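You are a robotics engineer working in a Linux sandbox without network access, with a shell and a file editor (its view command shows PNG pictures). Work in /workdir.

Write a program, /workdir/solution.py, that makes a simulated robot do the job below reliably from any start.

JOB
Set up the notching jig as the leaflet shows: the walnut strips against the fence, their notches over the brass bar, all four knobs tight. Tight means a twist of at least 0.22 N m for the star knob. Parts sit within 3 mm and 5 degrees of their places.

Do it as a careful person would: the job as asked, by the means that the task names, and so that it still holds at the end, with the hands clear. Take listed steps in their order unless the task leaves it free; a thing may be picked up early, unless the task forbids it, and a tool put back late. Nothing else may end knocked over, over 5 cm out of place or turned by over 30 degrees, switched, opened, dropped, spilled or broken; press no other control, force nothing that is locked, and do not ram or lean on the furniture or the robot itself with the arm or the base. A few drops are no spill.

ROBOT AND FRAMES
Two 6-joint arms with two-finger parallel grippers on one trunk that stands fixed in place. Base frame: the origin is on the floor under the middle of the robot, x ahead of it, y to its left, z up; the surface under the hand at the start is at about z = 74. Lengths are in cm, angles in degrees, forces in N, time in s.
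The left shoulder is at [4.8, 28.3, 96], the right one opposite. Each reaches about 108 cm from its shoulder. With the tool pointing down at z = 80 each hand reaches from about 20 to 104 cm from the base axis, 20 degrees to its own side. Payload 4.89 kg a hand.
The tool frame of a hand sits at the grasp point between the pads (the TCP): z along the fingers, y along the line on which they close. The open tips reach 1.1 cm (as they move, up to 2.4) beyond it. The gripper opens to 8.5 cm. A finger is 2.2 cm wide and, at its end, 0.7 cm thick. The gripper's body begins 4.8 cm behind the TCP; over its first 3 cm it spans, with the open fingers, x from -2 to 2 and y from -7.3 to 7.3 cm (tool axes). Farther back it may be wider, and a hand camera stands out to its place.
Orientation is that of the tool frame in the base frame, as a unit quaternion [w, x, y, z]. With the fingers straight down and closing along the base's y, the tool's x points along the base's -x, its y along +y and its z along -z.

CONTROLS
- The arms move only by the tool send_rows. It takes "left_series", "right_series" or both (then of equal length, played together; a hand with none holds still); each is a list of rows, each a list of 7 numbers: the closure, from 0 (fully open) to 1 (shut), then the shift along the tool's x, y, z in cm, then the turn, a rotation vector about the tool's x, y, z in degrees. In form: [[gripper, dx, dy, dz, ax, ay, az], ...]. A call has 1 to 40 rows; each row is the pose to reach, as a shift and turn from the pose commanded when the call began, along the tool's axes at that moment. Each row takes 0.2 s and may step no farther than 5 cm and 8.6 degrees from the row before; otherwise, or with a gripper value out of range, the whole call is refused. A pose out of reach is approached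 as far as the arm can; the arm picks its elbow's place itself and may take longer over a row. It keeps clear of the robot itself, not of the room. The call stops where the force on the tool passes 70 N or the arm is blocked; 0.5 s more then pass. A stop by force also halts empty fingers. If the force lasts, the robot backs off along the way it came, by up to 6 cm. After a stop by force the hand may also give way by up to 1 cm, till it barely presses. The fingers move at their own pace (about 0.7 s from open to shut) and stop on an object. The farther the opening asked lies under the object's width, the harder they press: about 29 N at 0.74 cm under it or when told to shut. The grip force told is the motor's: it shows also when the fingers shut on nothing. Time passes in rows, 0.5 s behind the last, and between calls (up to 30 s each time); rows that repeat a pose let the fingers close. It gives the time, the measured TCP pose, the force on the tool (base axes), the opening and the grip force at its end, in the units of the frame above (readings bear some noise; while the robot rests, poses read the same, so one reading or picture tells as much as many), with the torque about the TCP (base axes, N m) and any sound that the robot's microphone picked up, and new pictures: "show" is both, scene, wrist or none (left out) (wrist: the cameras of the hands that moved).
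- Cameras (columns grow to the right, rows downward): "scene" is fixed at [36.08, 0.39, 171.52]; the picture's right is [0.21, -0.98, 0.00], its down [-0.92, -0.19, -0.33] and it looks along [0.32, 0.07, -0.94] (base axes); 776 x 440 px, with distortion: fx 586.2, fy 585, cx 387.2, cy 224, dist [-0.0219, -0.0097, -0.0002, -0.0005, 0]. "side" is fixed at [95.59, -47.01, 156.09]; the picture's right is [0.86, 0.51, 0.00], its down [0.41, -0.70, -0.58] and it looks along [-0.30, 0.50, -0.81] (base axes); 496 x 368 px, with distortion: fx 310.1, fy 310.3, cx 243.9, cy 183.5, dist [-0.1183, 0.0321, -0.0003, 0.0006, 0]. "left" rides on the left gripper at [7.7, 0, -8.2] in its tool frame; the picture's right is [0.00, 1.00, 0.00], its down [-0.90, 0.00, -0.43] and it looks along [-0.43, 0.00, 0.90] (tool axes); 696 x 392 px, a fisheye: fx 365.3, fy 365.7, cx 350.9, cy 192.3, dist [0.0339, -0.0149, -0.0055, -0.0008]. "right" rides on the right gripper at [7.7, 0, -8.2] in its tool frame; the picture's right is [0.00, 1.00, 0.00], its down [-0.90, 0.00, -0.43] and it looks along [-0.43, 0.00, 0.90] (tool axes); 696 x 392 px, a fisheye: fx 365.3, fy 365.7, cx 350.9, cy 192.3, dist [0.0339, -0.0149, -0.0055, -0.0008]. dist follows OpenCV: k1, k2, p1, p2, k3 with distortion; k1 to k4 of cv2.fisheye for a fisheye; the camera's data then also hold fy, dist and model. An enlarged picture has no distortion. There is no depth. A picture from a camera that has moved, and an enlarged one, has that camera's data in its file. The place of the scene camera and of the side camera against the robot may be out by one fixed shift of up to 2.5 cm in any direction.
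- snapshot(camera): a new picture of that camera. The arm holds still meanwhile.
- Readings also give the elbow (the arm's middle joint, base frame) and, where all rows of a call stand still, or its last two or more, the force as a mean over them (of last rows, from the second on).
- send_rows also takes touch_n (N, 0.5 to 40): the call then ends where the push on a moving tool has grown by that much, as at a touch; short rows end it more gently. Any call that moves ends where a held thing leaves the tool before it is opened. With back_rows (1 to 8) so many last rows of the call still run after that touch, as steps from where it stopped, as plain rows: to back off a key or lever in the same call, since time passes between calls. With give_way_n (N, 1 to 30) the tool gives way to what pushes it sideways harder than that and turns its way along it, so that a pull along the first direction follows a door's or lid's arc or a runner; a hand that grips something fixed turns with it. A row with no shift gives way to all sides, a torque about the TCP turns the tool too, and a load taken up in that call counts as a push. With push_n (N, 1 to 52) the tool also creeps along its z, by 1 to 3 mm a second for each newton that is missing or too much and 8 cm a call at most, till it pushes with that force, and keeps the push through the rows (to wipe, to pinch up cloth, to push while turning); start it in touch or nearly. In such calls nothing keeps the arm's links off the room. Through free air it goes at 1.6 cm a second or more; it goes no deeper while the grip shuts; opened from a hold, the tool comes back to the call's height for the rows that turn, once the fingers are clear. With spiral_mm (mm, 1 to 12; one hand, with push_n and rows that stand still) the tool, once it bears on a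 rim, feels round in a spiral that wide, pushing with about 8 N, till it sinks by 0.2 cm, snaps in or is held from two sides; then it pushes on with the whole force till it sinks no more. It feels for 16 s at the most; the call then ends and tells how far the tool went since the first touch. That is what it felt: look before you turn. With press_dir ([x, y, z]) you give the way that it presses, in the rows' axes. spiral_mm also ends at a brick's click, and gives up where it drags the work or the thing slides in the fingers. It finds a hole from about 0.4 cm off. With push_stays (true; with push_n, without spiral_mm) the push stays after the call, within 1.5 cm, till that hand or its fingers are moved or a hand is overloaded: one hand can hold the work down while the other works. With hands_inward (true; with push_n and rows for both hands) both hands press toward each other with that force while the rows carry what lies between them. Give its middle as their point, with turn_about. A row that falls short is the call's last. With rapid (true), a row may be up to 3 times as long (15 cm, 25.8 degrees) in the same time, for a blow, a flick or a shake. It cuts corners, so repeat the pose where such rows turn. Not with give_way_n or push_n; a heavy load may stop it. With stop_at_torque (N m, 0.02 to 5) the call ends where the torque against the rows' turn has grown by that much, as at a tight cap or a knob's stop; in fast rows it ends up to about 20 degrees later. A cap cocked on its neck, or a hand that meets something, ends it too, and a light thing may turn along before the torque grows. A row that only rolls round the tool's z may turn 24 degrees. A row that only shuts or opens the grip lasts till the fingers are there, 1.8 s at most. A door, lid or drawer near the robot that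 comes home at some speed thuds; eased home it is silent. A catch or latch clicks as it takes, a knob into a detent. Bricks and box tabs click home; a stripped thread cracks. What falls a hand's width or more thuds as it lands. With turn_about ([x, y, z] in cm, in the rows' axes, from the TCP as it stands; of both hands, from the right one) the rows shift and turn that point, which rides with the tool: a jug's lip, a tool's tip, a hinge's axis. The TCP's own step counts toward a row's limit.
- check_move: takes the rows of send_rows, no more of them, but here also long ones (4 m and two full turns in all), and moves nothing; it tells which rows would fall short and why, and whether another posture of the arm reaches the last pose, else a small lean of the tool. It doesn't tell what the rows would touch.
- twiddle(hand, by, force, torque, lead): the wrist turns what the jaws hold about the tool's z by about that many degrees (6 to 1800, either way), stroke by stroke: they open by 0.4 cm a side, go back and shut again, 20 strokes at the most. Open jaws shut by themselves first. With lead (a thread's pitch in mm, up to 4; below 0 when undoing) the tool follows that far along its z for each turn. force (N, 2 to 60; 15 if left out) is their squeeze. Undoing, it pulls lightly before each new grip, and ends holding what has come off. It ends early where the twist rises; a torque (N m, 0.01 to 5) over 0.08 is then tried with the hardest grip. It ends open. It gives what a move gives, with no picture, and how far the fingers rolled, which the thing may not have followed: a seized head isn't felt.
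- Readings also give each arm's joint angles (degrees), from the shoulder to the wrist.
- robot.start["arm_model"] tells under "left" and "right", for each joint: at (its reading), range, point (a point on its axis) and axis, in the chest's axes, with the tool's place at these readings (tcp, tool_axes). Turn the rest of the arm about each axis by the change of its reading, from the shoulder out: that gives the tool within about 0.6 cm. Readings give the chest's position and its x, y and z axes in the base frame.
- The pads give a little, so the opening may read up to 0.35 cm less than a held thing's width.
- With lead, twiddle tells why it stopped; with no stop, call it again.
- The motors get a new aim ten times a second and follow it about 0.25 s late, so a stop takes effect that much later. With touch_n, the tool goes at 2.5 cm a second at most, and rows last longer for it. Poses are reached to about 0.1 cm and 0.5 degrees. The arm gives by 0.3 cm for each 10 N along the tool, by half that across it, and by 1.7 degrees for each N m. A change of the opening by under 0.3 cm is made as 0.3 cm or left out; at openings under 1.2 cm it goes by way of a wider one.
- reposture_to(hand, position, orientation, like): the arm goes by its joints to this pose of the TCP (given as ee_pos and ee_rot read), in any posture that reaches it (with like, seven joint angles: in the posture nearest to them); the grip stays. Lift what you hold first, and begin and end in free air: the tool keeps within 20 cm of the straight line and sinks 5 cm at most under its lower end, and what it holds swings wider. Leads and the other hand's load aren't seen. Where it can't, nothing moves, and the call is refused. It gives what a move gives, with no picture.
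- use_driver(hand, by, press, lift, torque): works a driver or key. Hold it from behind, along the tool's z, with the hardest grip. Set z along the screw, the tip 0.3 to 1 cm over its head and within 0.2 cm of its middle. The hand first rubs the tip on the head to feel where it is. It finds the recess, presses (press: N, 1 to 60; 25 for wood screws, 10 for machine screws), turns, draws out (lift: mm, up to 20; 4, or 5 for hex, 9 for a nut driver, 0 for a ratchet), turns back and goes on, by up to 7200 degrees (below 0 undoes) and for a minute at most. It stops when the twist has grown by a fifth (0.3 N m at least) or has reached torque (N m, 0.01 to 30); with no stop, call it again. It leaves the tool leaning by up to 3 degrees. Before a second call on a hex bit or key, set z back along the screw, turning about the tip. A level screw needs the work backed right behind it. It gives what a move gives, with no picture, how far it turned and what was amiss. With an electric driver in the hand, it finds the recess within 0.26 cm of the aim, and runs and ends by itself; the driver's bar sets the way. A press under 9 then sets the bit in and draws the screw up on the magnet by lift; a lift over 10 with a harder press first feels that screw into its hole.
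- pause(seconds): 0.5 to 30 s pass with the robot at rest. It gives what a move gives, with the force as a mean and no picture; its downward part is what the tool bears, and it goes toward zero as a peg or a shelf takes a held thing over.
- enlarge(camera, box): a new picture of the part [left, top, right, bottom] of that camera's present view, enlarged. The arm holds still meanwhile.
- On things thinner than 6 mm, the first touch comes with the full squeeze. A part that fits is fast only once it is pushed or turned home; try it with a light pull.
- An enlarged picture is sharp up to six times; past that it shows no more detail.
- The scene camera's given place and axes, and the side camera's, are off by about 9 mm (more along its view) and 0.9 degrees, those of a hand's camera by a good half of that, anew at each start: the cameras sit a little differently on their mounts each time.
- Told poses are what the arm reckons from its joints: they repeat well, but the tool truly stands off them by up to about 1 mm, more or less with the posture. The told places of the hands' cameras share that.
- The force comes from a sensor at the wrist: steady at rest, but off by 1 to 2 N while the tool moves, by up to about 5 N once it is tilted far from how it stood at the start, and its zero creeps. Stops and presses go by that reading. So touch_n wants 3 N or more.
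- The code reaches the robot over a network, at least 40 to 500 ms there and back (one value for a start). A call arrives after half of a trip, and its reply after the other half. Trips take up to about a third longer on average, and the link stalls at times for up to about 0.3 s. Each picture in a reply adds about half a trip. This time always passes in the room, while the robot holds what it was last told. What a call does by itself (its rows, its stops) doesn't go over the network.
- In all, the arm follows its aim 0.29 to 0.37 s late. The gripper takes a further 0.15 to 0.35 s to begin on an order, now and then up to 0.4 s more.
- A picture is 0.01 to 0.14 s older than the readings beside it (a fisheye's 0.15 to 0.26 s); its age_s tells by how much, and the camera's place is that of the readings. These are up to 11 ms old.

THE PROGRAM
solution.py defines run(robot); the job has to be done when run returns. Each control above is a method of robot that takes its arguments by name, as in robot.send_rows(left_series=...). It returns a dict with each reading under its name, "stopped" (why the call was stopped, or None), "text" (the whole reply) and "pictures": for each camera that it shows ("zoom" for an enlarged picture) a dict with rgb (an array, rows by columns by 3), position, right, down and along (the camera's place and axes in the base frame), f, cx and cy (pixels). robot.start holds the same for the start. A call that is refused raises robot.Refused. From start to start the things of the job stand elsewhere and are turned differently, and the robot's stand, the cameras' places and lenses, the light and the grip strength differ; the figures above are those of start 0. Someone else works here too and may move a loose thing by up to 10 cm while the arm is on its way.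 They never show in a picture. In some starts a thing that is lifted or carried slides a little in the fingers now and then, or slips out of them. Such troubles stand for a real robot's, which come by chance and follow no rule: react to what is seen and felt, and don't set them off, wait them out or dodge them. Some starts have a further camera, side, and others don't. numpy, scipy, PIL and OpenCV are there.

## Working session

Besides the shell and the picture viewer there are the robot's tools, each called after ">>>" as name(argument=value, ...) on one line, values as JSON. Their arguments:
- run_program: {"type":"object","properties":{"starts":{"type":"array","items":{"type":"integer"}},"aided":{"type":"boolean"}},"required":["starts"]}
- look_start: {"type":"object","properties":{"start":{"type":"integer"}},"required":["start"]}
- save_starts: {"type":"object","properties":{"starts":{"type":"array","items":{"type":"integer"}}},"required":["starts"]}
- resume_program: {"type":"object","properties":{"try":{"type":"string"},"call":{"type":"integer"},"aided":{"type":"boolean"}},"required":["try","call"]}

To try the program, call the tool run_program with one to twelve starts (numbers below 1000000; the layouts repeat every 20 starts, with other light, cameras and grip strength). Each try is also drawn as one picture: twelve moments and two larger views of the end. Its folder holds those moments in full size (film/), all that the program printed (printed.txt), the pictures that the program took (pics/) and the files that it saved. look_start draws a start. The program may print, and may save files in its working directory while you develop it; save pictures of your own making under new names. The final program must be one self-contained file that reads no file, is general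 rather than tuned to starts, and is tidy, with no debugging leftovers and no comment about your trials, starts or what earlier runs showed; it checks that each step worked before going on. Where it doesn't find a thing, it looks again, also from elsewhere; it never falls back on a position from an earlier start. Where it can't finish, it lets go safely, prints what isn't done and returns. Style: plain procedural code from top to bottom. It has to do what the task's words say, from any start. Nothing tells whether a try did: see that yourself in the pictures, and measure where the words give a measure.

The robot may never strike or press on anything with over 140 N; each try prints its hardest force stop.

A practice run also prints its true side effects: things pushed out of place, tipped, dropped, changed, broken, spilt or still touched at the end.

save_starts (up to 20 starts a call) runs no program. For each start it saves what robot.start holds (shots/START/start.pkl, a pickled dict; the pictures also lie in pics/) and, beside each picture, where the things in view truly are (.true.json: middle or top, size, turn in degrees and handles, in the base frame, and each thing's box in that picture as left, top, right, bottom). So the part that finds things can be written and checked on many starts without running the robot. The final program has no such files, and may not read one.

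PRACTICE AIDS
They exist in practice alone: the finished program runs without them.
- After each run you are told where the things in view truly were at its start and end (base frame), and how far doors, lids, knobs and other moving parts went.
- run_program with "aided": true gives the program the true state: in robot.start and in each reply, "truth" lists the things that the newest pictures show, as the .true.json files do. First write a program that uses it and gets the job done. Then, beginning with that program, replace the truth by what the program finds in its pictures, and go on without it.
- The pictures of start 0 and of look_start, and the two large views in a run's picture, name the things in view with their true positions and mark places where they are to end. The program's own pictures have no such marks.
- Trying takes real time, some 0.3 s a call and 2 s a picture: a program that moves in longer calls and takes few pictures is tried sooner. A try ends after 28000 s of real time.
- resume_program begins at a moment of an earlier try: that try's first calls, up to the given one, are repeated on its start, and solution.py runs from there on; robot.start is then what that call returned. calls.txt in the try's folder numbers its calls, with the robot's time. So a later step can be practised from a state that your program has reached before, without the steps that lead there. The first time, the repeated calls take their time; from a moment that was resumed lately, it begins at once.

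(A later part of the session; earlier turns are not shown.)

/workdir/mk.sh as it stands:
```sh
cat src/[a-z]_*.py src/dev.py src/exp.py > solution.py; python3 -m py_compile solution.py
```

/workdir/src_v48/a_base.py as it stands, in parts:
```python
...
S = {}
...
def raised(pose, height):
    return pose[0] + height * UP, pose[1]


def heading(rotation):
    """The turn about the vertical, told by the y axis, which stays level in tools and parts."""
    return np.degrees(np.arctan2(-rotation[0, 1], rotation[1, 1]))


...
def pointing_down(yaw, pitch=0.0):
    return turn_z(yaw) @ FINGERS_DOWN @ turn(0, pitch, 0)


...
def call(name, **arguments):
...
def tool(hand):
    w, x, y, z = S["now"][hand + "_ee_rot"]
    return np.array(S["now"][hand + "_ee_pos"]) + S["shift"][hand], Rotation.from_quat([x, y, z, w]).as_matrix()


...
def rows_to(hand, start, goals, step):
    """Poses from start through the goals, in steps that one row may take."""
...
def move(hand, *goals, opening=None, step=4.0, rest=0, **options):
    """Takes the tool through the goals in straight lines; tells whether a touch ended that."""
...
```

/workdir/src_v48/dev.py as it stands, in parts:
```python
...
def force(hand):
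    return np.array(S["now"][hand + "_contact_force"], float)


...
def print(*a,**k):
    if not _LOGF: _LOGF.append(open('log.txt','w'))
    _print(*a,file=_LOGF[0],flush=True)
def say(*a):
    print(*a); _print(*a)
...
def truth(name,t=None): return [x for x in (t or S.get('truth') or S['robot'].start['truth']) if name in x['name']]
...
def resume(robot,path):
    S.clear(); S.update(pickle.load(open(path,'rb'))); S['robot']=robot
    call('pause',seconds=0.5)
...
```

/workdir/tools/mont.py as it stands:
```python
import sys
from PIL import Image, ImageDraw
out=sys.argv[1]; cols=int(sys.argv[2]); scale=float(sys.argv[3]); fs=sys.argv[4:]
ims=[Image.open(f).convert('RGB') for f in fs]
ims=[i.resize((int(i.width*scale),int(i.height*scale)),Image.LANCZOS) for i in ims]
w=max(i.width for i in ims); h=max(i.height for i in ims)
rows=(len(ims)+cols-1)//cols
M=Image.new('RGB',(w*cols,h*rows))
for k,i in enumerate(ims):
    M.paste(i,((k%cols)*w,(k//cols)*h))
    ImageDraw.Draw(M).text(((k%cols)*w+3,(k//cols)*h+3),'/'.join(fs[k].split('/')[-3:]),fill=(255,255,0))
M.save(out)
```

View /workdir/runs/048_start215/film.png

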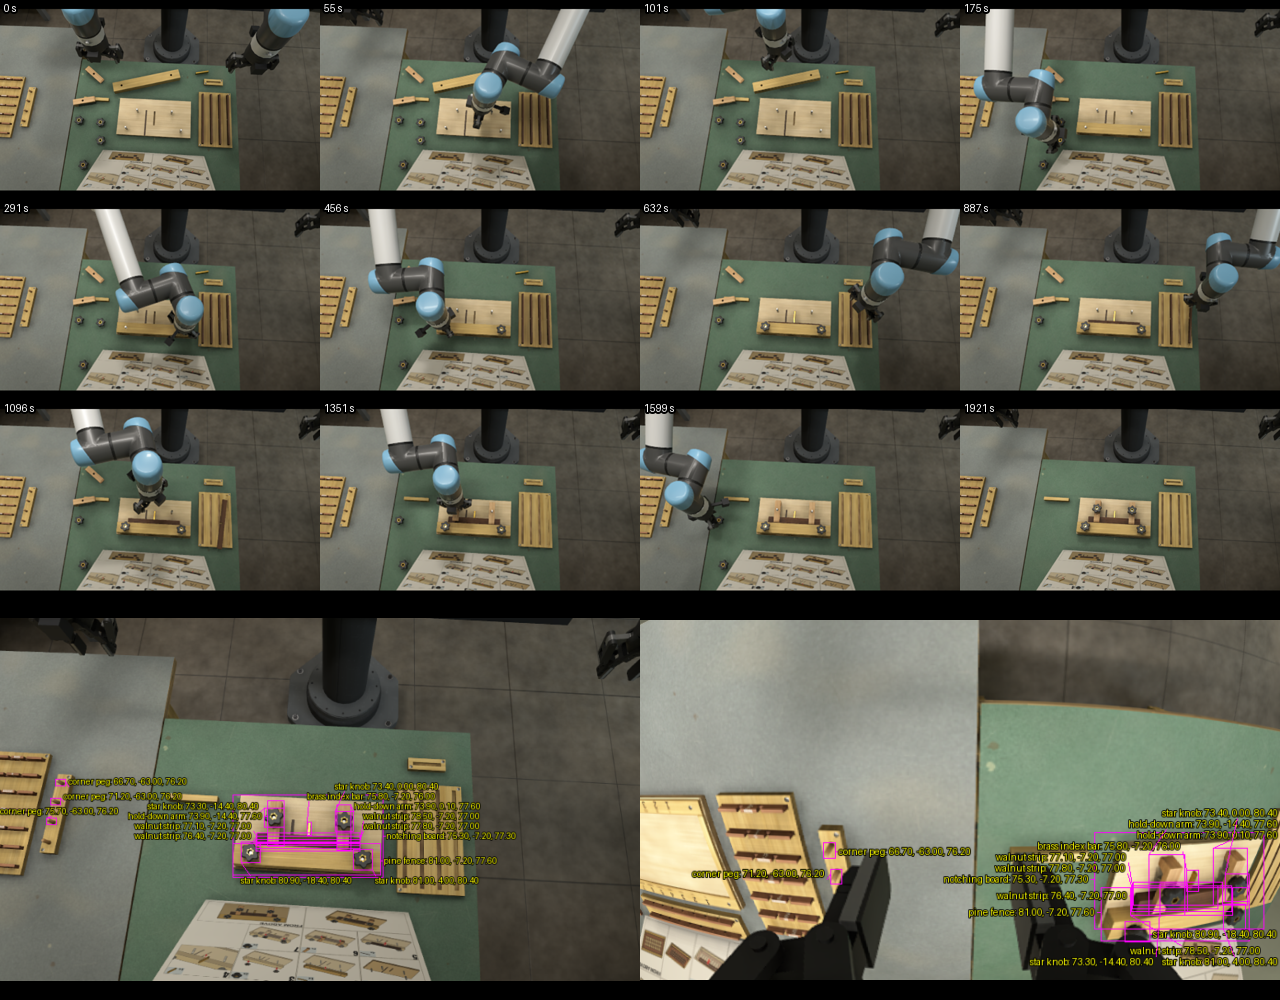

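>>> run_program(starts=[200,201,202,203,204,205,206,207,208,209])

```text
start 200: the program ran to its end; ended at 1411 s after 552 calls; force stops 0; side effects: none; picture: runs/049_start200/film.png
truly, at the start (base frame, cm): notching board middle [69.5, 2.9, 77.3], turned -90.0 degrees; pine fence middle [54.9, 3.2, 75.6], turned -93.0 degrees; brass index bar middle [48.7, 25.8, 74.8], turned 139.0 degrees; walnut strip middle [69.5, 34.2, 75.7], turned 0.0 degrees; walnut strip middle [69.5, 30.6, 75.7], turned 0.0 degrees; walnut strip middle [69.5, 27.0, 75.7], turned 0.0 degrees; walnut strip middle [69.5, 23.4, 75.7], turned 0.0 degrees; hold-down arm middle [61.8, -24.4, 75.6], turned -147.0 degrees; hold-down arm middle [47.9, -10.2, 74.8], turned 14.0 degrees; star knob middle [83.5, -22.6, 75.2], turned -47.0 degrees; star knob middle [71.6, -22.5, 75.2], turned -89.0 degrees; star knob middle [77.0, -16.4, 75.2], turned 82.0 degrees; star knob middle [85.7, -30.7, 75.2], turned 58.0 degrees; corner peg middle [70.7, -53.0, 76.2], turned -90.0 degrees; corner peg middle [66.2, -53.0, 76.2], turned -90.0 degrees; corner peg middle [75.2, -53.0, 76.2], turned -90.0 degrees
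truly, at the end (base frame, cm): notching board middle [69.4, 2.7, 77.3], turned -90.0 degrees; pine fence middle [75.0, 2.7, 77.6], turned -90.0 degrees; brass index bar middle [69.8, 2.7, 76.0], turned 90.0 degrees; walnut strip middle [70.5, 2.7, 77.0], turned -90.0 degrees; walnut strip middle [71.2, 2.7, 77.0], turned -90.0 degrees; walnut strip middle [71.9, 2.7, 77.0], turned -90.0 degrees; walnut strip middle [72.6, 2.7, 77.0], turned -90.0 degrees; hold-down arm middle [67.9, -4.5, 77.6], turned -91.0 degrees; hold-down arm middle [67.9, 9.9, 77.6], turned -91.0 degrees; star knob middle [67.4, 9.9, 80.4], turned -91.0 degrees; star knob middle [74.9, -8.5, 80.4], turned -90.0 degrees; star knob middle [75.0, 13.9, 80.4], turned 48.0 degrees; star knob middle [67.4, -4.5, 80.4], turned -33.0 degrees; corner peg middle [61.7, -53.0, 76.2], turned -90.0 degrees; corner peg middle [66.2, -53.0, 76.2], turned -90.0 degrees; numbered cross strip middle [56.2, -64.5, 75.6], turned -90.0 degrees
The jig is set up.

start 201: the program ran to its end; ended at 1303 s after 524 calls; force stops 0; side effects: none; picture: runs/049_start201/film.png
truly, at the start (base frame, cm): notching board middle [65.5, 7.8, 77.3], turned -90.0 degrees; pine fence middle [50.5, 8.8, 75.6], turned -93.0 degrees; brass index bar middle [43.5, 23.1, 74.8], turned 155.0 degrees; walnut strip middle [64.5, 39.2, 75.7], turned 0.0 degrees; walnut strip middle [64.5, 35.6, 75.7], turned 0.0 degrees; walnut strip middle [64.5, 32.0, 75.7], turned 0.0 degrees; walnut strip middle [64.5, 28.4, 75.7], turned 0.0 degrees; hold-down arm middle [48.7, -11.5, 74.8], turned -76.0 degrees; hold-down arm middle [50.6, -20.9, 74.8], turned -95.0 degrees; star knob middle [64.0, -14.6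, 75.2], turned -99.0 degrees; star knob middle [71.6, -25.5, 75.2], turned -60.0 degrees; star knob middle [76.0, -13.7, 75.2], turned -15.0 degrees; star knob middle [89.7, -17.1, 75.2], turned 173.0 degrees; leaflet middle [88.2, 19.0, 87.3], turned -88.0 degrees; corner peg middle [56.7, -48.0, 76.2], turned -90.0 degrees; corner peg middle [61.2, -48.0, 76.2], turned -90.0 degrees
truly, at the end (base frame, cm): notching board middle [65.5, 7.6, 77.3], turned -90.0 degrees; pine fence middle [71.1, 7.6, 77.6], turned -90.0 degrees; brass index bar middle [65.9, 7.7, 76.0], turned 89.0 degrees; walnut strip middle [66.5, 7.7, 77.0], turned -90.0 degrees; walnut strip middle [67.2, 7.7, 77.0], turned -90.0 degrees; walnut strip middle [67.9, 7.7, 77.0], turned -90.0 degrees; walnut strip middle [68.6, 7.7, 77.0], turned -90.0 degrees; hold-down arm middle [64.0, 14.9, 77.6], turned -90.0 degrees; hold-down arm middle [63.9, 0.5, 77.6], turned -90.0 degrees; star knob middle [71.2, 18.8, 80.4], turned -68.0 degrees; star knob middle [63.4, 0.5, 80.4], turned -154.0 degrees; star knob middle [63.5, 14.9, 80.4], turned -80.0 degrees; star knob middle [71.0, -3.6, 80.4], turned 50.0 degrees; corner peg middle [56.7, -48.0, 76.2], turned -90.0 degrees; corner peg middle [61.2, -48.0, 76.2], turned -90.0 degrees; numbered cross strip middle [51.2, -59.5, 75.6], turned -90.0 degrees
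The jig is set up.

start 202: the program ran to its end; ended at 1695 s after 634 calls; force stops 0; side effects: none; picture: runs/049_start202/film.png
truly, at the start (base frame, cm): notching board middle [65.5, -12.2, 77.3], turned -90.0 degrees; pine fence middle [50.6, -15.4, 75.6], turned -81.0 degrees; brass index bar middle [41.3, 7.6, 74.8], turned -130.0 degrees; walnut strip middle [64.5, 19.2, 75.7], turned 0.0 degrees; walnut strip middle [64.5, 15.6, 75.7], turned 0.0 degrees; walnut strip middle [64.5, 12.0, 75.7], turned 0.0 degrees; walnut strip middle [64.5, 8.4, 75.7], turned 0.0 degrees; hold-down arm middle [57.6, -41.0, 75.6], turned -38.0 degrees; hold-down arm middle [48.8, -37.2, 74.8], turned -28.0 degrees; star knob middle [68.5, -37.9, 75.2], turned -96.0 degrees; star knob middle [66.6, -44.8, 75.2], turned 99.0 degrees; star knob middle [72.3, -32.2, 75.2], turned 83.0 degrees; star knob middle [82.8, -40.1, 75.2], turned 144.0 degrees; corner peg middle [61.2, -68.0, 76.2], turned -90.0 degrees; corner peg middle [65.7, -68.0, 76.2], turned -90.0 degrees; corner peg middle [56.7, -68.0, 76.2], turned -90.0 degrees
truly, at the end (base frame, cm): notching board middle [65.0, -12.5, 77.3], turned -90.0 degrees; pine fence middle [70.6, -12.5, 77.6], turned -90.0 degrees; brass index bar middle [65.4, -12.5, 76.0], turned -90.0 degrees; walnut strip middle [66.1, -12.4, 77.0], turned -90.0 degrees; walnut strip middle [66.8, -12.5, 77.0], turned -90.0 degrees; walnut strip middle [67.5, -12.5, 77.0], turned -90.0 degrees; walnut strip middle [68.2, -12.5, 77.0], turned -90.0 degrees; hold-down arm middle [63.5, -19.7, 77.6], turned -90.0 degrees; hold-down arm middle [63.5, -5.3, 77.6], turned -90.0 degrees; star knob middle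 [70.6, -23.7, 80.4], turned -101.0 degrees; star knob middle [63.0, -19.7, 80.4], turned 69.0 degrees; star knob middle [70.7, -1.3, 80.4], turned 39.0 degrees; star knob middle [63.1, -5.3, 80.4], turned 82.0 degrees; corner peg middle [56.7, -68.0, 76.2], turned -90.0 degrees; corner peg middle [61.2, -68.0, 76.2], turned -90.0 degrees; corner peg middle [65.7, -68.0, 76.2], turned -90.0 degrees
Trouble: the right hand was stopped: stopped in row 4 (right hand): the held thing left the tool; the commanded pose is now the measured one.
Trouble: the knob is no longer where it was seen.
Trouble: the right hand was stopped: stopped in row 10 (right hand): the held thing left the tool; the commanded pose is now the measured one.
The jig is set up.

start 203: the program ran to its end; ended at 1558 s after 559 calls; force stops 0; side effects: none; picture: runs/049_start203/film.png
truly, at the start (base frame, cm): notching board middle [75.5, -12.2, 77.3], turned -90.0 degrees; pine fence middle [58.3, -11.9, 75.6], turned -73.0 degrees; brass index bar middle [57.5, 13.3, 75.5], turned 0.0 degrees; walnut strip middle [78.7, 21.8, 75.0], turned 0.0 degrees; walnut strip middle [74.5, 15.6, 75.7], turned 0.0 degrees; walnut strip middle [74.5, 12.0, 75.7], turned 0.0 degrees; walnut strip middle [74.5, 8.4, 75.7], turned 0.0 degrees; hold-down arm middle [62.7, -34.8, 74.8], turned -123.0 degrees; hold-down arm middle [53.5, -39.5, 74.8], turned 1.0 degrees; star knob middle [74.9, -34.9, 75.2], turned -78.0 degrees; star knob middle [75.2, -44.7, 75.2], turned -93.0 degrees; star knob middle [81.7, -33.4, 75.2], turned -101.0 degrees; star knob middle [86.7, -42.6, 75.2], turned 10.0 degrees; corner peg middle [66.7, -68.0, 76.2], turned -90.0 degrees
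truly, at the end (base frame, cm): notching board middle [73.6, -17.3, 77.3], turned -92.0 degrees; pine fence middle [79.3, -17.5, 77.6], turned 89.0 degrees; brass index bar middle [74.0, -17.3, 76.0], turned 88.0 degrees; walnut strip middle [75.4, -17.3, 77.0], turned -91.0 degrees; walnut strip middle [74.7, -17.3, 77.0], turned -91.0 degrees; walnut strip middle [76.1, -17.4, 77.0], turned -91.0 degrees; walnut strip middle [76.8, -17.4, 77.0], turned -91.0 degrees; hold-down arm middle [72.3, -10.1, 77.6], turned -91.0 degrees; hold-down arm middle [72.0, -24.5, 77.6], turned -91.0 degrees; star knob middle [78.9, -28.7, 80.4], turned -100.0 degrees; star knob middle [71.8, -10.1, 80.4], turned -102.0 degrees; star knob middle [79.5, -6.3, 80.4], turned -86.0 degrees; star knob middle [71.4, -24.5, 80.4], turned -54.0 degrees; corner peg middle [66.7, -68.0, 76.2], turned -90.0 degrees; corner peg middle [71.2, -68.0, 76.2], turned -90.0 degrees; corner peg middle [75.7, -68.0, 76.2], turned -90.0 degrees
The jig is set up.

start 204: the program ran to its end; ended at 1955 s after 746 calls; force stops 0; side effects: none; picture: runs/049_start204/film.png
truly, at the start (base frame, cm): notching board middle [65.5, -2.2, 77.3], turned -90.0 degrees; pine fence middle [49.1, 1.2, 75.6], turned -84.0 degrees; brass index bar middle [41.7, 27.0, 74.8], turned -65.0 degrees; walnut strip middle [64.5, 29.2, 75.7], turned 0.0 degrees; walnut strip middle [64.5, 25.6, 75.7], turned 0.0 degrees; walnut strip middle [64.5, 22.0, 75.7], turned 0.0 degrees; walnut strip middle [64.5, 18.4, 75.7], turned 0.0 degrees; hold-down arm middle [47.3, -30.6, 74.8], turned 38.0 degrees; hold-down arm middle [50.5, -20.4, 74.8], turned 72.0 degrees; star knob middle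 [64.7, -28.5, 75.2], turned -15.0 degrees; star knob middle [71.2, -35.6, 75.2], turned -27.0 degrees; star knob middle [75.8, -26.2, 75.2], turned -73.0 degrees; star knob middle [88.7, -31.3, 75.2], turned -87.0 degrees; leaflet middle [89.1, 1.2, 87.3], turned -87.0 degrees
truly, at the end (base frame, cm): notching board middle [65.4, -2.3, 77.3], turned -90.0 degrees; pine fence middle [71.0, -2.2, 77.6], turned -90.0 degrees; brass index bar middle [65.9, -2.3, 76.0], turned -90.0 degrees; walnut strip middle [66.5, -2.3, 77.0], turned 90.0 degrees; walnut strip middle [67.2, -2.3, 77.0], turned -90.0 degrees; walnut strip middle [67.9, -2.3, 77.0], turned -90.0 degrees; walnut strip middle [68.6, -2.3, 77.0], turned -90.0 degrees; hold-down arm middle [63.9, 4.9, 77.6], turned -90.0 degrees; hold-down arm middle [63.9, -9.5, 77.6], turned -89.0 degrees; star knob middle [71.1, -13.5, 80.4], turned -30.0 degrees; star knob middle [63.4, 4.9, 80.4], turned -87.0 degrees; star knob middle [71.0, 8.9, 80.4], turned -73.0 degrees; star knob middle [63.5, -9.5, 80.4], turned -161.0 degrees; corner peg middle [56.7, -58.0, 76.2], turned -90.0 degrees; corner peg middle [61.2, -58.0, 76.2], turned -90.0 degrees; corner peg middle [65.7, -58.0, 76.2], turned -90.0 degrees
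Trouble: the right hand was stopped: stopped in row 5 (right hand): the held thing left the tool; the commanded pose is now the measured one.
Trouble: the knob is no longer where it was seen.
Trouble: the left hand was stopped: stopped in row 5 (left hand): the held thing left the tool; the commanded pose is now the measured one.
Trouble: the right hand was stopped: stopped in row 6 (right hand): the held thing left the tool; the commanded pose is now the measured one.
Trouble: the right hand was stopped: stopped in row 5 (right hand): the held thing left the tool; the commanded pose is now the measured one.
The jig is set up.

start 205: the program ran to its end; ended at 1473 s after 549 calls; force stops 0; side effects: none; picture: runs/049_start205/film.png
truly, at the start (base frame, cm): notching board middle [75.5, -7.2, 77.3], turned -90.0 degrees; pine fence middle [57.4, -7.2, 75.6], turned 83.0 degrees; brass index bar middle [52.3, 23.6, 74.8], turned -6.0 degrees; walnut strip middle [74.5, 24.2, 75.7], turned 0.0 degrees; walnut strip middle [74.5, 20.6, 75.7], turned 0.0 degrees; walnut strip middle [74.5, 17.0, 75.7], turned 0.0 degrees; walnut strip middle [74.5, 13.4, 75.7], turned 0.0 degrees; hold-down arm middle [68.9, -32.9, 75.6], turned -90.0 degrees; hold-down arm middle [58.4, -28.8, 74.8], turned 40.0 degrees; star knob middle [75.0, -27.5, 75.2], turned -106.0 degrees; star knob middle [75.5, -39.0, 75.2], turned 144.0 degrees; star knob middle [84.6, -30.9, 75.2], turned 113.0 degrees; star knob middle [81.7, -37.1, 75.2], turned -88.0 degrees
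truly, at the end (base frame, cm): notching board middle [75.3, -7.4, 77.3], turned -90.0 degrees; pine fence middle [80.9, -7.4, 77.6], turned 90.0 degrees; brass index bar middle [75.7, -7.4, 76.0], turned -90.0 degrees; walnut strip middle [76.3, -7.4, 77.0], turned -90.0 degrees; walnut strip middle [77.0, -7.4, 77.0], turned -90.0 degrees; walnut strip middle [77.7, -7.4, 77.0], turned -90.0 degrees; walnut strip middle [78.4, -7.4, 77.0], turned -90.0 degrees; hold-down arm middle [73.8, -0.2, 77.6], turned -90.0 degrees; hold-down arm middle [73.8, -14.6, 77.6], turned -89.0 degrees; star knob middle [80.9, 3.8, 80.4], turned -143.0 degrees; star knob middle [73.2, -14.6, 80.4], turned 138.0 degrees; star knob middle [80.8, -18.6, 80.4], turned 82.0 degrees; star knob middle [73.3, -0.2, 80.4], turned -97.0 degrees; corner peg middle [66.7, -63.0, 76.2], turned -90.0 degrees; corner peg middle [71.2, -63.0, 76.2], turned -90.0 degrees; numbered cross strip middle [61.2, -74.5, 75.6], turned -90.0 degrees
The jig is set up.

start 206: the program ran to its end; ended at 1874 s after 670 calls; force stops 0; side effects: none; picture: runs/049_start206/film.png
truly, at the start (base frame, cm): notching board middle [70.5, -7.2, 77.3], turned -90.0 degrees; pine fence middle [55.7, -14.7, 75.6], turned 91.0 degrees; brass index bar middle [48.2, 18.3, 74.8], turned -63.0 degrees; walnut strip middle [69.5, 24.2, 75.7], turned 0.0 degrees; walnut strip middle [69.5, 20.6, 75.7], turned 0.0 degrees; walnut strip middle [69.5, 17.0, 75.7], turned 0.0 degrees; walnut strip middle [69.5, 13.4, 75.7], turned 0.0 degrees; hold-down arm middle [48.9, -12.9, 74.8], turned -160.0 degrees; hold-down arm middle [73.4, -28.8, 74.8], turned -9.0 degrees; star knob middle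 [66.4, -31.3, 75.2], turned 64.0 degrees; star knob middle [69.8, -39.4, 75.2], turned -83.0 degrees; star knob middle [82.0, -31.2, 75.2], turned 89.0 degrees; star knob middle [90.3, -40.5, 75.2], turned -177.0 degrees; corner peg middle [61.7, -63.0, 76.2], turned -90.0 degrees; corner peg middle [66.2, -63.0, 76.2], turned -90.0 degrees; corner peg middle [70.7, -63.0, 76.2], turned -90.0 degrees
truly, at the end (base frame, cm): notching board middle [70.3, -7.4, 77.3], turned -90.0 degrees; pine fence middle [76.0, -7.4, 77.6], turned 90.0 degrees; brass index bar middle [70.7, -7.4, 76.0], turned -90.0 degrees; walnut strip middle [72.1, -7.3, 77.0], turned -90.0 degrees; walnut strip middle [71.4, -7.3, 77.0], turned -90.0 degrees; walnut strip middle [72.8, -7.3, 77.0], turned -90.0 degrees; walnut strip middle [73.5, -7.3, 77.0], turned -90.0 degrees; hold-down arm middle [68.9, -14.5, 77.6], turned -90.0 degrees; hold-down arm middle [68.8, -0.2, 77.6], turned -90.0 degrees; star knob middle [75.9, 3.8, 80.4], turned 42.0 degrees; star knob middle [68.4, -14.6, 80.4], turned -48.0 degrees; star knob middle [76.0, -18.6, 80.4], turned 22.0 degrees; star knob middle [68.3, -0.2, 80.4], turned 87.0 degrees; corner peg middle [61.7, -63.0, 76.2], turned -90.0 degrees; corner peg middle [66.2, -63.0, 76.2], turned -90.0 degrees; corner peg middle [70.7, -63.0, 76.2], turned -90.0 degrees
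Trouble: the right hand was stopped: stopped in row 12 (right hand): the held thing left the tool; the commanded pose is now the measured one.
Trouble: the right hand was stopped: stopped in row 17 (right hand): the held thing left the tool; the commanded pose is now the measured one.
The jig is set up.

start 207: the program ran to its end; ended at 1639 s after 596 calls; force stops 0; side effects: none; picture: runs/049_start207/film.png
truly, at the start (base frame, cm): notching board middle [65.5, -2.2, 77.3], turned -90.0 degrees; pine fence middle [48.2, -1.6, 75.6], turned -81.0 degrees; brass index bar middle [47.5, 23.3, 75.5], turned 0.0 degrees; walnut strip middle [64.5, 29.2, 75.7], turned 0.0 degrees; walnut strip middle [64.5, 25.6, 75.7], turned 0.0 degrees; walnut strip middle [64.5, 22.0, 75.7], turned 0.0 degrees; walnut strip middle [64.5, 18.4, 75.7], turned 0.0 degrees; hold-down arm middle [46.0, -35.3, 74.8], turned -2.0 degrees; hold-down arm middle [52.8, -24.2, 74.8], turned -114.0 degrees; star knob middle [65.1, -22.4, 75.2], turned 156.0 degrees; star knob middle [63.2, -31.6, 75.2], turned -115.0 degrees; star knob middle [70.0, -29.9, 75.2], turned -135.0 degrees; star knob middle [80.1, -32.7, 75.2], turned 119.0 degrees; corner peg middle [65.7, -58.0, 76.2], turned -90.0 degrees; corner peg middle [70.2, -58.0, 76.2], turned -90.0 degrees; corner peg middle [61.2, -58.0, 76.2], turned -90.0 degrees
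truly, at the end (base frame, cm): notching board middle [65.4, -2.4, 77.3], turned -90.0 degrees; pine fence middle [71.0, -2.4, 77.6], turned -90.0 degrees; brass index bar middle [65.7, -2.4, 76.0], turned 90.0 degrees; walnut strip middle [66.4, -2.4, 77.0], turned -90.0 degrees; walnut strip middle [67.1, -2.4, 77.0], turned -90.0 degrees; walnut strip middle [67.8, -2.4, 77.0], turned -90.0 degrees; walnut strip middle [68.5, -2.3, 77.0], turned -90.0 degrees; hold-down arm middle [63.9, -9.5, 77.6], turned -90.0 degrees; hold-down arm middle [63.9, 4.9, 77.6], turned -90.0 degrees; star knob middle [70.9, 8.8, 80.4], turned 166.0 degrees; star knob middle [63.4, -9.6, 80.4], turned -101.0 degrees; star knob middle [71.0, -13.6, 80.4], turned -152.0 degrees; star knob middle [63.3, 4.8, 80.4], turned 89.0 degrees; corner peg middle [56.7, -58.0, 76.2], turned -90.0 degrees; corner peg middle [61.2, -58.0, 76.2], turned -90.0 degrees; corner peg middle [65.7, -58.0, 76.2], turned -90.0 degrees
Trouble: the fingers missed the bar.
The jig is set up.

start 208: the program ran to its end; ended at 1378 s after 552 calls; force stops 0; side effects: none; picture: runs/049_start208/film.png
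truly, at the start (base frame, cm): notching board middle [75.5, -7.2, 77.3], turned -90.0 degrees; pine fence middle [58.8, -12.3, 75.6], turned -87.0 degrees; brass index bar middle [53.5, 15.7, 74.8], turned -42.0 degrees; walnut strip middle [74.5, 24.2, 75.7], turned 0.0 degrees; walnut strip middle [74.5, 20.6, 75.7], turned 0.0 degrees; walnut strip middle [74.5, 17.0, 75.7], turned 0.0 degrees; walnut strip middle [74.5, 13.4, 75.7], turned 0.0 degrees; hold-down arm middle [54.7, -31.0, 74.8], turned 90.0 degrees; hold-down arm middle [67.9, -38.5, 75.6], turned 91.0 degrees; star knob middle [78.2, -29.7, 75.2], turned -111.0 degrees; star knob middle [76.8, -37.0, 75.2], turned -172.0 degrees; star knob middle [91.4, -30.1, 75.2], turned 18.0 degrees; star knob middle [96.0, -40.1, 75.2], turned 67.0 degrees; corner peg middle [66.7, -63.0, 76.2], turned -90.0 degrees
truly, at the end (base frame, cm): notching board middle [75.3, -7.2, 77.3], turned -90.0 degrees; pine fence middle [80.9, -7.3, 77.6], turned -90.0 degrees; brass index bar middle [75.7, -7.2, 76.0], turned -90.0 degrees; walnut strip middle [77.1, -7.2, 77.0], turned -90.0 degrees; walnut strip middle [76.4, -7.2, 77.0], turned -90.0 degrees; walnut strip middle [78.5, -7.2, 77.0], turned -90.0 degrees; walnut strip middle [77.8, -7.2, 77.0], turned -90.0 degrees; hold-down arm middle [73.9, 0.0, 77.6], turned -91.0 degrees; hold-down arm middle [73.7, -14.4, 77.6], turned -91.0 degrees; star knob middle [80.8, -18.5, 80.4], turned -99.0 degrees; star knob middle [73.4, 0.0, 80.4], turned -158.0 degrees; star knob middle [81.0, 3.9, 80.4], turned -142.0 degrees; star knob middle [73.3, -14.4, 80.4], turned -45.0 degrees; corner peg middle [66.7, -63.0, 76.2], turned -90.0 degrees; corner peg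 middle [71.2, -63.0, 76.2], turned -90.0 degrees; corner peg middle [75.7, -63.0, 76.2], turned -90.0 degrees
The jig is set up.

start 209: the program ran to its end; ended at 1465 s after 548 calls; force stops 0; side effects: none; picture: runs/049_start209/film.png
truly, at the start (base frame, cm): notching board middle [65.5, -2.2, 77.3], turned -90.0 degrees; pine fence middle [47.6, -2.2, 75.6], turned 91.0 degrees; brass index bar middle [43.3, 21.6, 74.8], turned 58.0 degrees; walnut strip middle [64.5, 31.5, 75.0], turned -1.0 degrees; walnut strip middle [64.5, 25.6, 75.7], turned 0.0 degrees; walnut strip middle [64.5, 22.0, 75.7], turned 0.0 degrees; walnut strip middle [64.5, 18.4, 75.7], turned 0.0 degrees; hold-down arm middle [72.6, -33.0, 74.8], turned 11.0 degrees; hold-down arm middle [58.5, -22.2, 75.6], turned 85.0 degrees; star knob middle [67.7, -23.5, 75.2], turned 20.0 degrees; star knob middle [66.2, -33.4, 75.2], turned -88.0 degrees; star knob middle [73.5, -24.7, 75.2], turned -90.0 degrees; star knob middle [81.1, -29.0, 75.2], turned 126.0 degrees; leaflet middle [87.5, -2.5, 87.3], turned -90.0 degrees; corner peg middle [65.7, -58.0, 76.2], turned -90.0 degrees; corner peg middle [61.2, -58.0, 76.2], turned -90.0 degrees
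truly, at the end (base frame, cm): notching board middle [65.3, -2.3, 77.3], turned -90.0 degrees; pine fence middle [70.9, -2.3, 77.6], turned 90.0 degrees; brass index bar middle [65.7, -2.3, 76.0], turned 90.0 degrees; walnut strip middle [66.3, -2.3, 77.0], turned -90.0 degrees; walnut strip middle [67.0, -2.3, 77.0], turned -90.0 degrees; walnut strip middle [67.7, -2.3, 77.0], turned -90.0 degrees; walnut strip middle [68.4, -2.3, 77.0], turned -90.0 degrees; hold-down arm middle [63.8, 4.9, 77.6], turned -90.0 degrees; hold-down arm middle [63.8, -9.5, 77.6], turned -90.0 degrees; star knob middle [70.9, 8.9, 80.4], turned 47.0 degrees; star knob middle [63.2, -9.5, 80.4], turned -101.0 degrees; star knob middle [70.8, -13.5, 80.4], turned -150.0 degrees; star knob middle [63.3, 4.9, 80.4], turned 91.0 degrees; corner peg middle [56.7, -58.0, 76.2], turned -90.0 degrees; corner peg middle [61.2, -58.0, 76.2], turned -90.0 degrees; corner peg middle [65.7, -58.0, 76.2], turned -90.0 degrees
The jig is set up.
```

```bash
cd /workdir; cmp solution.py final_v48.py && echo same; ls runs/049_start203/film; cat runs/049_start203/printed.txt; ls runs/049_start203/pics | wc -l; ls runs/049_start203/pics | head -70 | tr '\n' ' '; sed -n 44,100p runs/049_start203/calls.txt | tr '\n' ';'
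```

```text
same
00_0s.png
01_42s.png
02_96s.png
03_143s.png
04_239s.png
05_348s.png
06_551s.png
07_767s.png
08_949s.png
09_1114s.png
10_1397s.png
11_1558s.png
The jig is set up.
316
000_left.json 000_left.png 000_right.json 000_right.png 000_scene.json 000_scene.png 000_side.json 000_side.png 004_zoom.json 004_zoom.png 006_zoom.json 006_zoom.png 009_zoom.json 009_zoom.png 011_zoom.json 011_zoom.png 014_zoom.json 014_zoom.png 016_zoom.json 016_zoom.png 019_zoom.json 019_zoom.png 021_zoom.json 021_zoom.png 025_zoom.json 025_zoom.png 028_zoom.json 028_zoom.png 030_zoom.json 030_zoom.png 033_zoom.json 033_zoom.png 035_zoom.json 035_zoom.png 038_zoom.json 038_zoom.png 040_zoom.json 040_zoom.png 043_zoom.json 043_zoom.png 045_left.json 045_left.png 048_left.json 048_left.png 051_left.json 051_left.png 055_right.json 055_right.png 058_right.json 058_right.png 061_right.json 061_right.png 064_right.json 064_right.png 066_zoom.json 066_zoom.png 069_zoom.json 069_zoom.png 072_zoom.json 072_zoom.png 080_right.json 080_right.png 081_zoom.json 081_zoom.png 083_zoom.json 083_zoom.png 093_zoom.json 093_zoom.png 096_zoom.json 096_zoom.png 44 90.7 s send_rows;45 90.8 s snapshot;46 96.3 s send_rows;47 96.5 s snapshot;48 102.6 s send_rows;49 102.8 s snapshot;50 106.7 s send_rows;51 106.9 s enlarge;52 111.0 s send_rows;53 111.2 s enlarge;54 118.5 s send_rows;55 118.7 s enlarge;56 122.5 s send_rows;57 125.0 s send_rows;58 126.3 s send_rows;59 128.0 s send_rows;60 134.3 s send_rows;61 134.5 s snapshot;62 134.9 s enlarge;63 139.2 s send_rows;64 139.4 s enlarge;65 143.3 s send_rows;66 144.4 s send_rows;67 149.4 s send_rows;68 151.1 s send_rows;69 153.0 s send_rows;70 154.8 s send_rows;71 158.7 s send_rows;72 158.9 s enlarge;73 163.1 s send_rows;74 163.3 s enlarge;75 167.3 s send_rows;76 167.6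 s enlarge;77 171.0 s send_rows;78 173.9 s send_rows;79 174.1 s snapshot;80 181.8 s send_rows;81 182.0 s enlarge;82 186.1 s send_rows;83 186.3 s enlarge;84 200.2 s send_rows;85 200.4 s snapshot;86 208.9 s send_rows;87 209.2 s enlarge;88 213.2 s send_rows;89 213.5 s enlarge;90 226.8 s send_rows;91 227.0 s snapshot;92 234.9 s send_rows;93 235.1 s enlarge;94 239.1 s send_rows;95 239.3 s enlarge;96 250.5 s send_rows;97 253.4 s send_rows;98 253.7 s snapshot;99 261.1 s send_rows;100 261.3 s enlarge;
```

View /workdir/runs/049_start203/film.png

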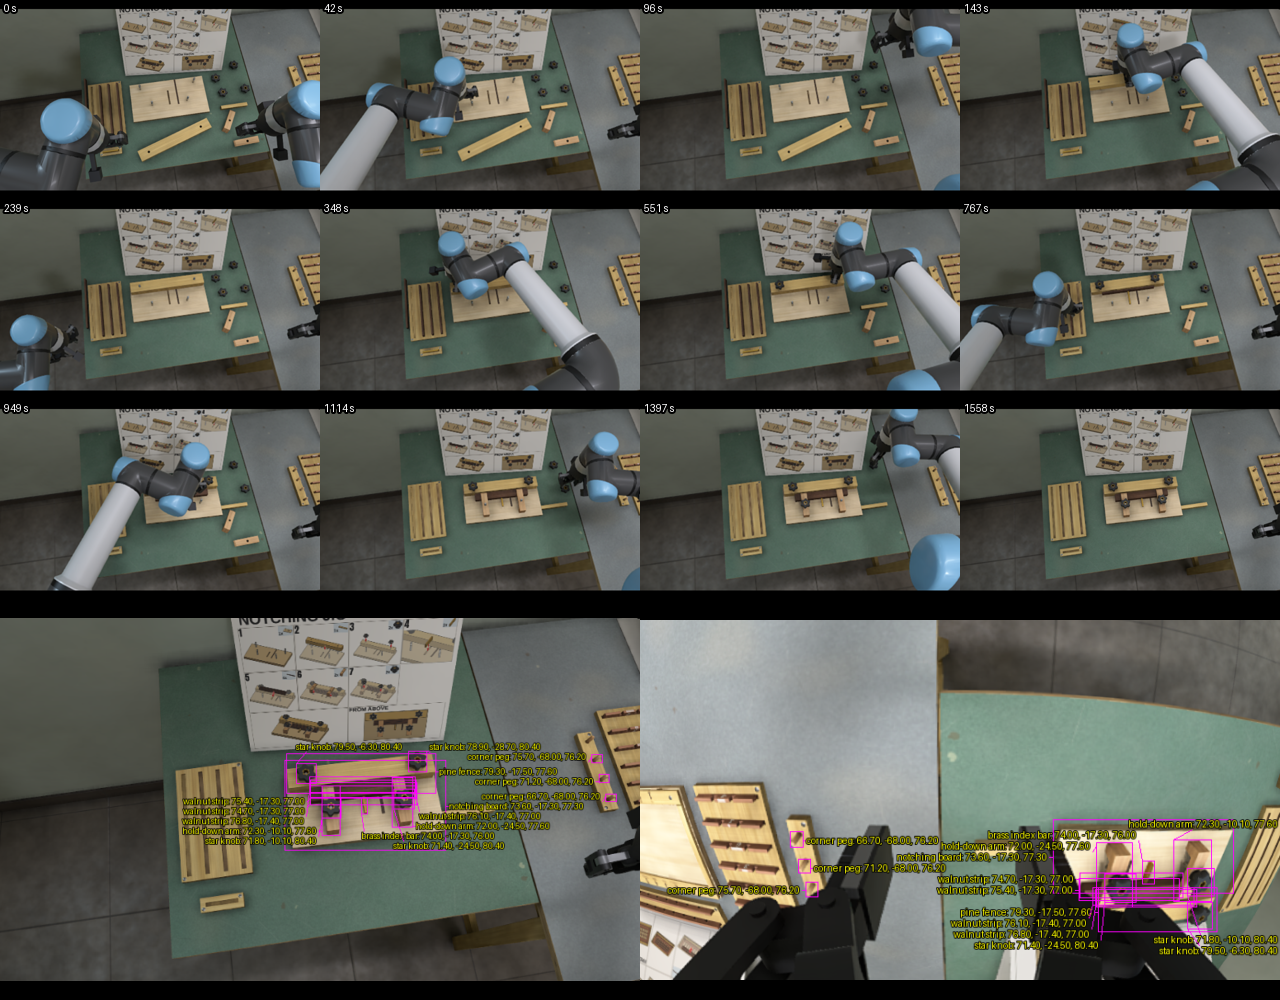

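```bash
cd /workdir; awk '$2>760 && $2<960' runs/049_start203/calls.txt | tr '\n' ';'; echo; python3 - <<'E'
import json,glob,numpy as np
fs=sorted(glob.glob('/workdir/runs/049_start203/pics/*.json'))
print(json.load(open(fs[80])).keys())
for i,f in enumerate(fs):
    d=json.load(open(f))
    if 72<=i<=122: print(i,f.split('/')[-1],np.round(d['position'],1),d.get('clock',d.get('time')))
E
```

```text
270 767.4 s send_rows;271 767.6 s enlarge;272 770.9 s send_rows;273 772.8 s send_rows;274 774.1 s send_rows;275 775.8 s send_rows;276 780.6 s send_rows;277 780.9 s snapshot;278 781.2 s enlarge;279 782.5 s send_rows;280 785.6 s send_rows;281 787.3 s send_rows;282 789.2 s send_rows;283 792.8 s send_rows;284 794.6 s send_rows;285 798.8 s send_rows;286 800.8 s send_rows;287 802.5 s send_rows;288 804.6 s send_rows;289 804.8 s enlarge;290 808.9 s send_rows;291 809.1 s enlarge;292 813.3 s send_rows;293 813.5 s enlarge;294 817.0 s send_rows;295 817.2 s snapshot;296 824.4 s send_rows;297 824.6 s enlarge;298 828.6 s send_rows;299 828.8 s enlarge;300 837.7 s send_rows;301 837.9 s enlarge;302 841.2 s send_rows;303 842.4 s send_rows;304 844.1 s send_rows;305 845.5 s send_rows;306 847.2 s send_rows;307 852.1 s send_rows;308 852.3 s snapshot;309 852.6 s enlarge;310 853.9 s send_rows;311 857.0 s send_rows;312 859.1 s send_rows;313 861.0 s send_rows;314 864.6 s send_rows;315 866.5 s send_rows;316 870.3 s send_rows;317 872.2 s send_rows;318 873.9 s send_rows;319 876.3 s send_rows;320 876.6 s enlarge;321 880.5 s send_rows;322 880.7 s enlarge;323 885.0 s send_rows;324 885.2 s enlarge;325 888.3 s send_rows;326 888.5 s snapshot;327 895.7 s send_rows;328 895.9 s enlarge;329 900.0 s send_rows;330 900.2 s enlarge;331 908.5 s send_rows;332 908.7 s enlarge;333 911.9 s send_rows;334 913.6 s send_rows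;335 915.0 s send_rows;336 916.7 s send_rows;337 921.4 s send_rows;338 921.7 s snapshot;339 925.9 s send_rows;340 926.1 s enlarge;341 930.6 s send_rows;342 930.9 s enlarge;343 932.1 s send_rows;344 935.1 s send_rows;345 936.8 s send_rows;346 938.6 s send_rows;347 942.1 s send_rows;348 944.0 s send_rows;349 947.1 s send_rows;350 949.0 s send_rows;351 950.7 s send_rows;352 952.8 s send_rows;353 953.0 s enlarge;354 957.0 s send_rows;355 957.2 s enlarge;
dict_keys(['position', 'right', 'down', 'along', 'f', 'cx', 'cy', 'age_s'])
72 276_zoom.json [71.5 -7.1 95. ] None
73 278_zoom.json [ 71.4 -17.7  95. ] None
74 280_left.json [ 68.7  12.1 106.7] None
75 283_zoom.json [69.1 15.  98.5] None
76 285_zoom.json [68.9  1.5 98.5] None
77 287_zoom.json [62.9  8.5 90.3] None
78 293_left.json [74.9 -0.6 89.8] None
79 294_zoom.json [74.9 -0.6 89.8] None
80 306_zoom.json [ 64.6 -12.3 105. ] None
81 308_zoom.json [ 72.5  -4.  100.8] None
82 310_zoom.json [ 71.2 -17.5 101.4] None
83 312_left.json [ 68.7  15.4 106.8] None
84 314_zoom.json [69.  18.6 98.5] None
85 316_zoom.json [68.9  5.3 98.5] None
86 319_zoom.json [62.9 11.9 90.2] None
87 325_left.json [75.  -0.7 89.7] None
88 326_zoom.json [75.  -0.7 89.7] None
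89 337_zoom.json [ 64.6 -12.2 105. ] None
90 340_zoom.json [ 71.2  -4.4 100.9] None
91 342_zoom.json [ 71.  -18.  101.4] None
92 344_left.json [ 72.6  21.6 106.8] None
93 346_zoom.json [73.1 28.4 98.5] None
94 348_zoom.json [73.1 15.  98.4] None
95 350_zoom.json [67.  21.7 89.6] None
96 358_left.json [75.1 -0.6 90.3] None
97 359_zoom.json [75.1 -0.6 90.3] None
98 370_zoom.json [ 64.5 -12.3 105. ] None
99 372_zoom.json [ 70.5  -4.4 100.9] None
100 374_zoom.json [ 70.3 -18.  101.4] None
101 376_left.json [ 68.8  15.4 106.8] None
102 378_zoom.json [68.8 22.2 98.4] None
103 381_zoom.json [68.9  8.6 98.4] None
104 383_zoom.json [62.8 15.5 90.3] None
105 389_left.json [75.1 -0.6 89.9] None
106 391_zoom.json [ 64.6 -12.6 104.9] None
107 393_zoom.json [73.7 -5.7 89.8] None
108 405_zoom.json [ 61.  -17.2 104.2] None
109 407_zoom.json [ 68.1  -9.5 100.8] None
110 409_zoom.json [ 66.7 -22.  101.2] None
111 412_right.json [ 47.5 -39.6 107.6] None
112 414_zoom.json [ 57.7 -29.1  95.3] None
113 416_zoom.json [ 57.7 -40.2  95.3] None
114 418_zoom.json [ 58.1 -31.9  91.7] None
115 425_right.json [62.8 -9.9 91.5] None
116 426_zoom.json [62.8 -9.9 91.5] None
117 433_zoom.json [ 64.7 -17.4 105.5] None
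118 435_zoom.json [67.1 -4.5 98.8] None
119 437_zoom.json [ 67.1 -15.6  98.7] None
120 439_right.json [ 47.6 -39.8 107.4] None
121 441_zoom.json [ 48.6 -33.9  95.3] None
122 443_zoom.json [ 48.7 -45.2  95.4] None
```

```bash
cd /workdir/runs/049_start203/pics; python3 /workdir/tools/mont.py /tmp/m203.png 3 0.75 370_zoom.png 376_left.png 381_zoom.png 358_left.png 389_left.png 391_zoom.png; python3 -c "
from PIL import Image; print(Image.open('/tmp/m203.png').size)"
```

```text
(1566, 1044)
```

View /tmp/m203.png

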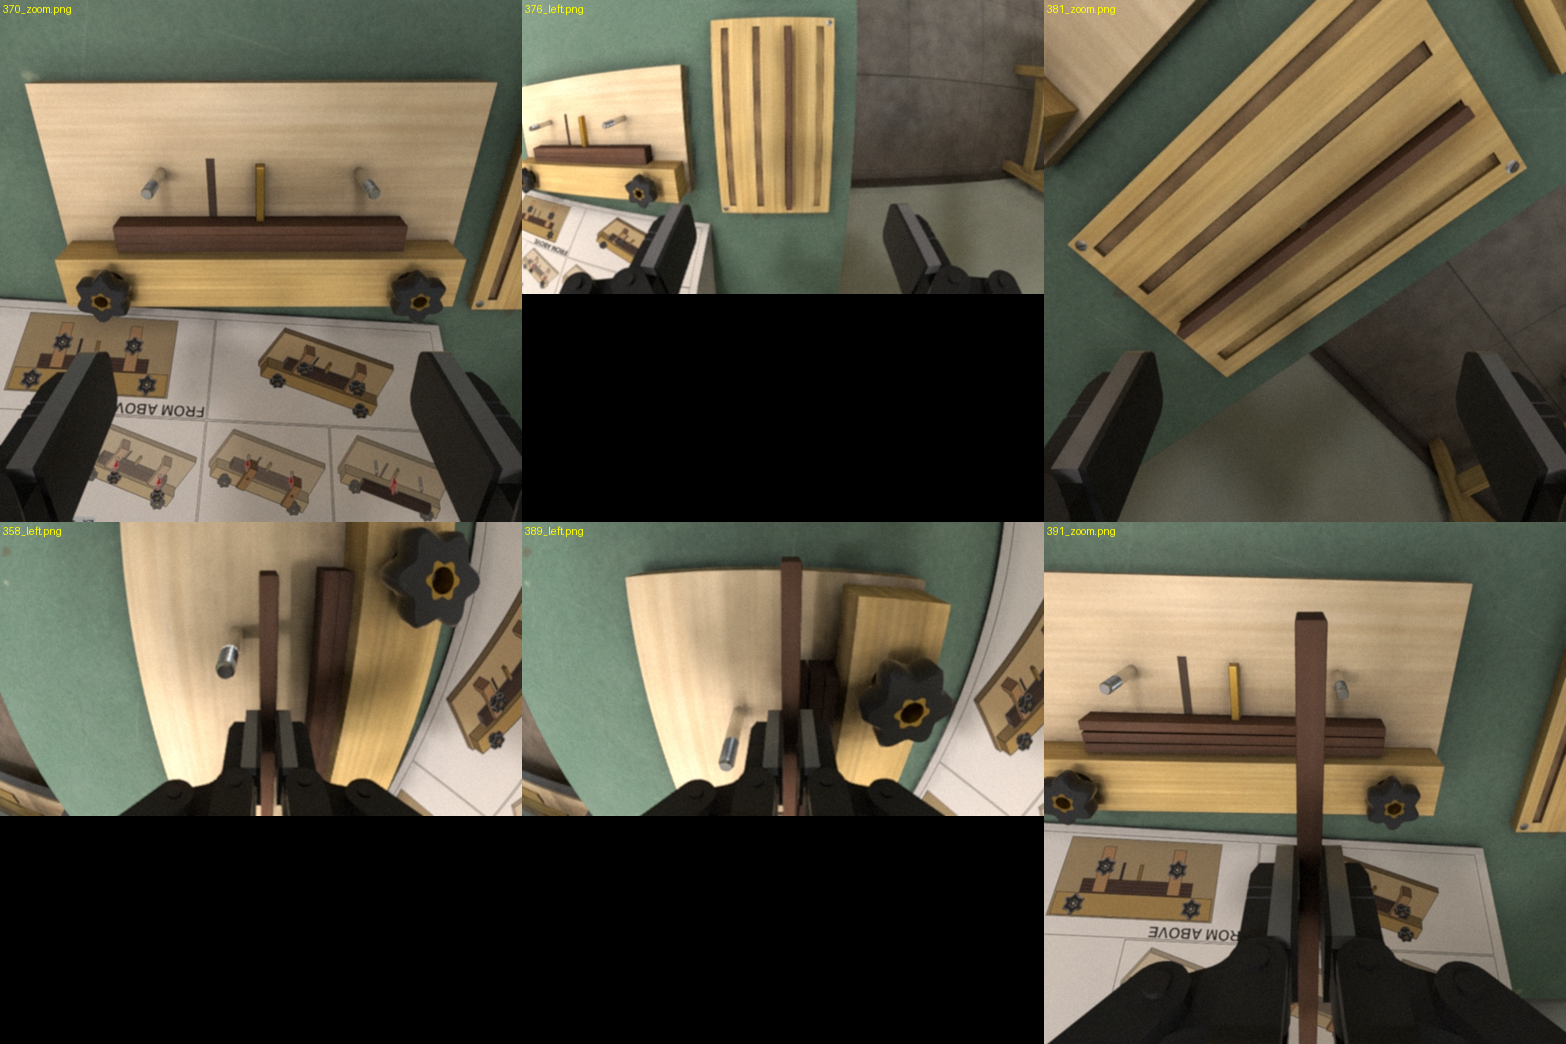

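```bash
cd /workdir; python3 - <<'E'
import json,numpy as np
d=json.load(open('runs/049_start203/pics/389_left.json')); print(d['position'],d['right'])
E
cat > src/exp.py <<'E'
def run(robot):
    resume(robot,'/workdir/runs/047_start43/state7.pkl'); hand='left'; S['closure'][hand]=1.0
    R=pointing_down(-90.3); goal=(np.array([75.1,-0.6,89.9])-R@S['mount'][hand][0],R)
    top=goal[0][2]+4
    way=[raised(p,max(0,top-p[0][2])) for p in (tool(hand),goal)]+[goal]
    def show():
        call('snapshot',camera='scene'); b=truth('board')
        s=[t['centre'] for t in truth('walnut') if t['centre'][2]>77.5]
        say(tool(hand)[0].round(1),round(heading(tool(hand)[1])),force(hand),b[0]['centre'] if b else None,s)
    show()
    for pose in rows_to(hand,tool(hand),way,2.5):
        move(hand,pose); show()
E
sh mk.sh
```

```text
[75.09, -0.61, 89.87] [1.0, -0.0049, -0.0041]
```

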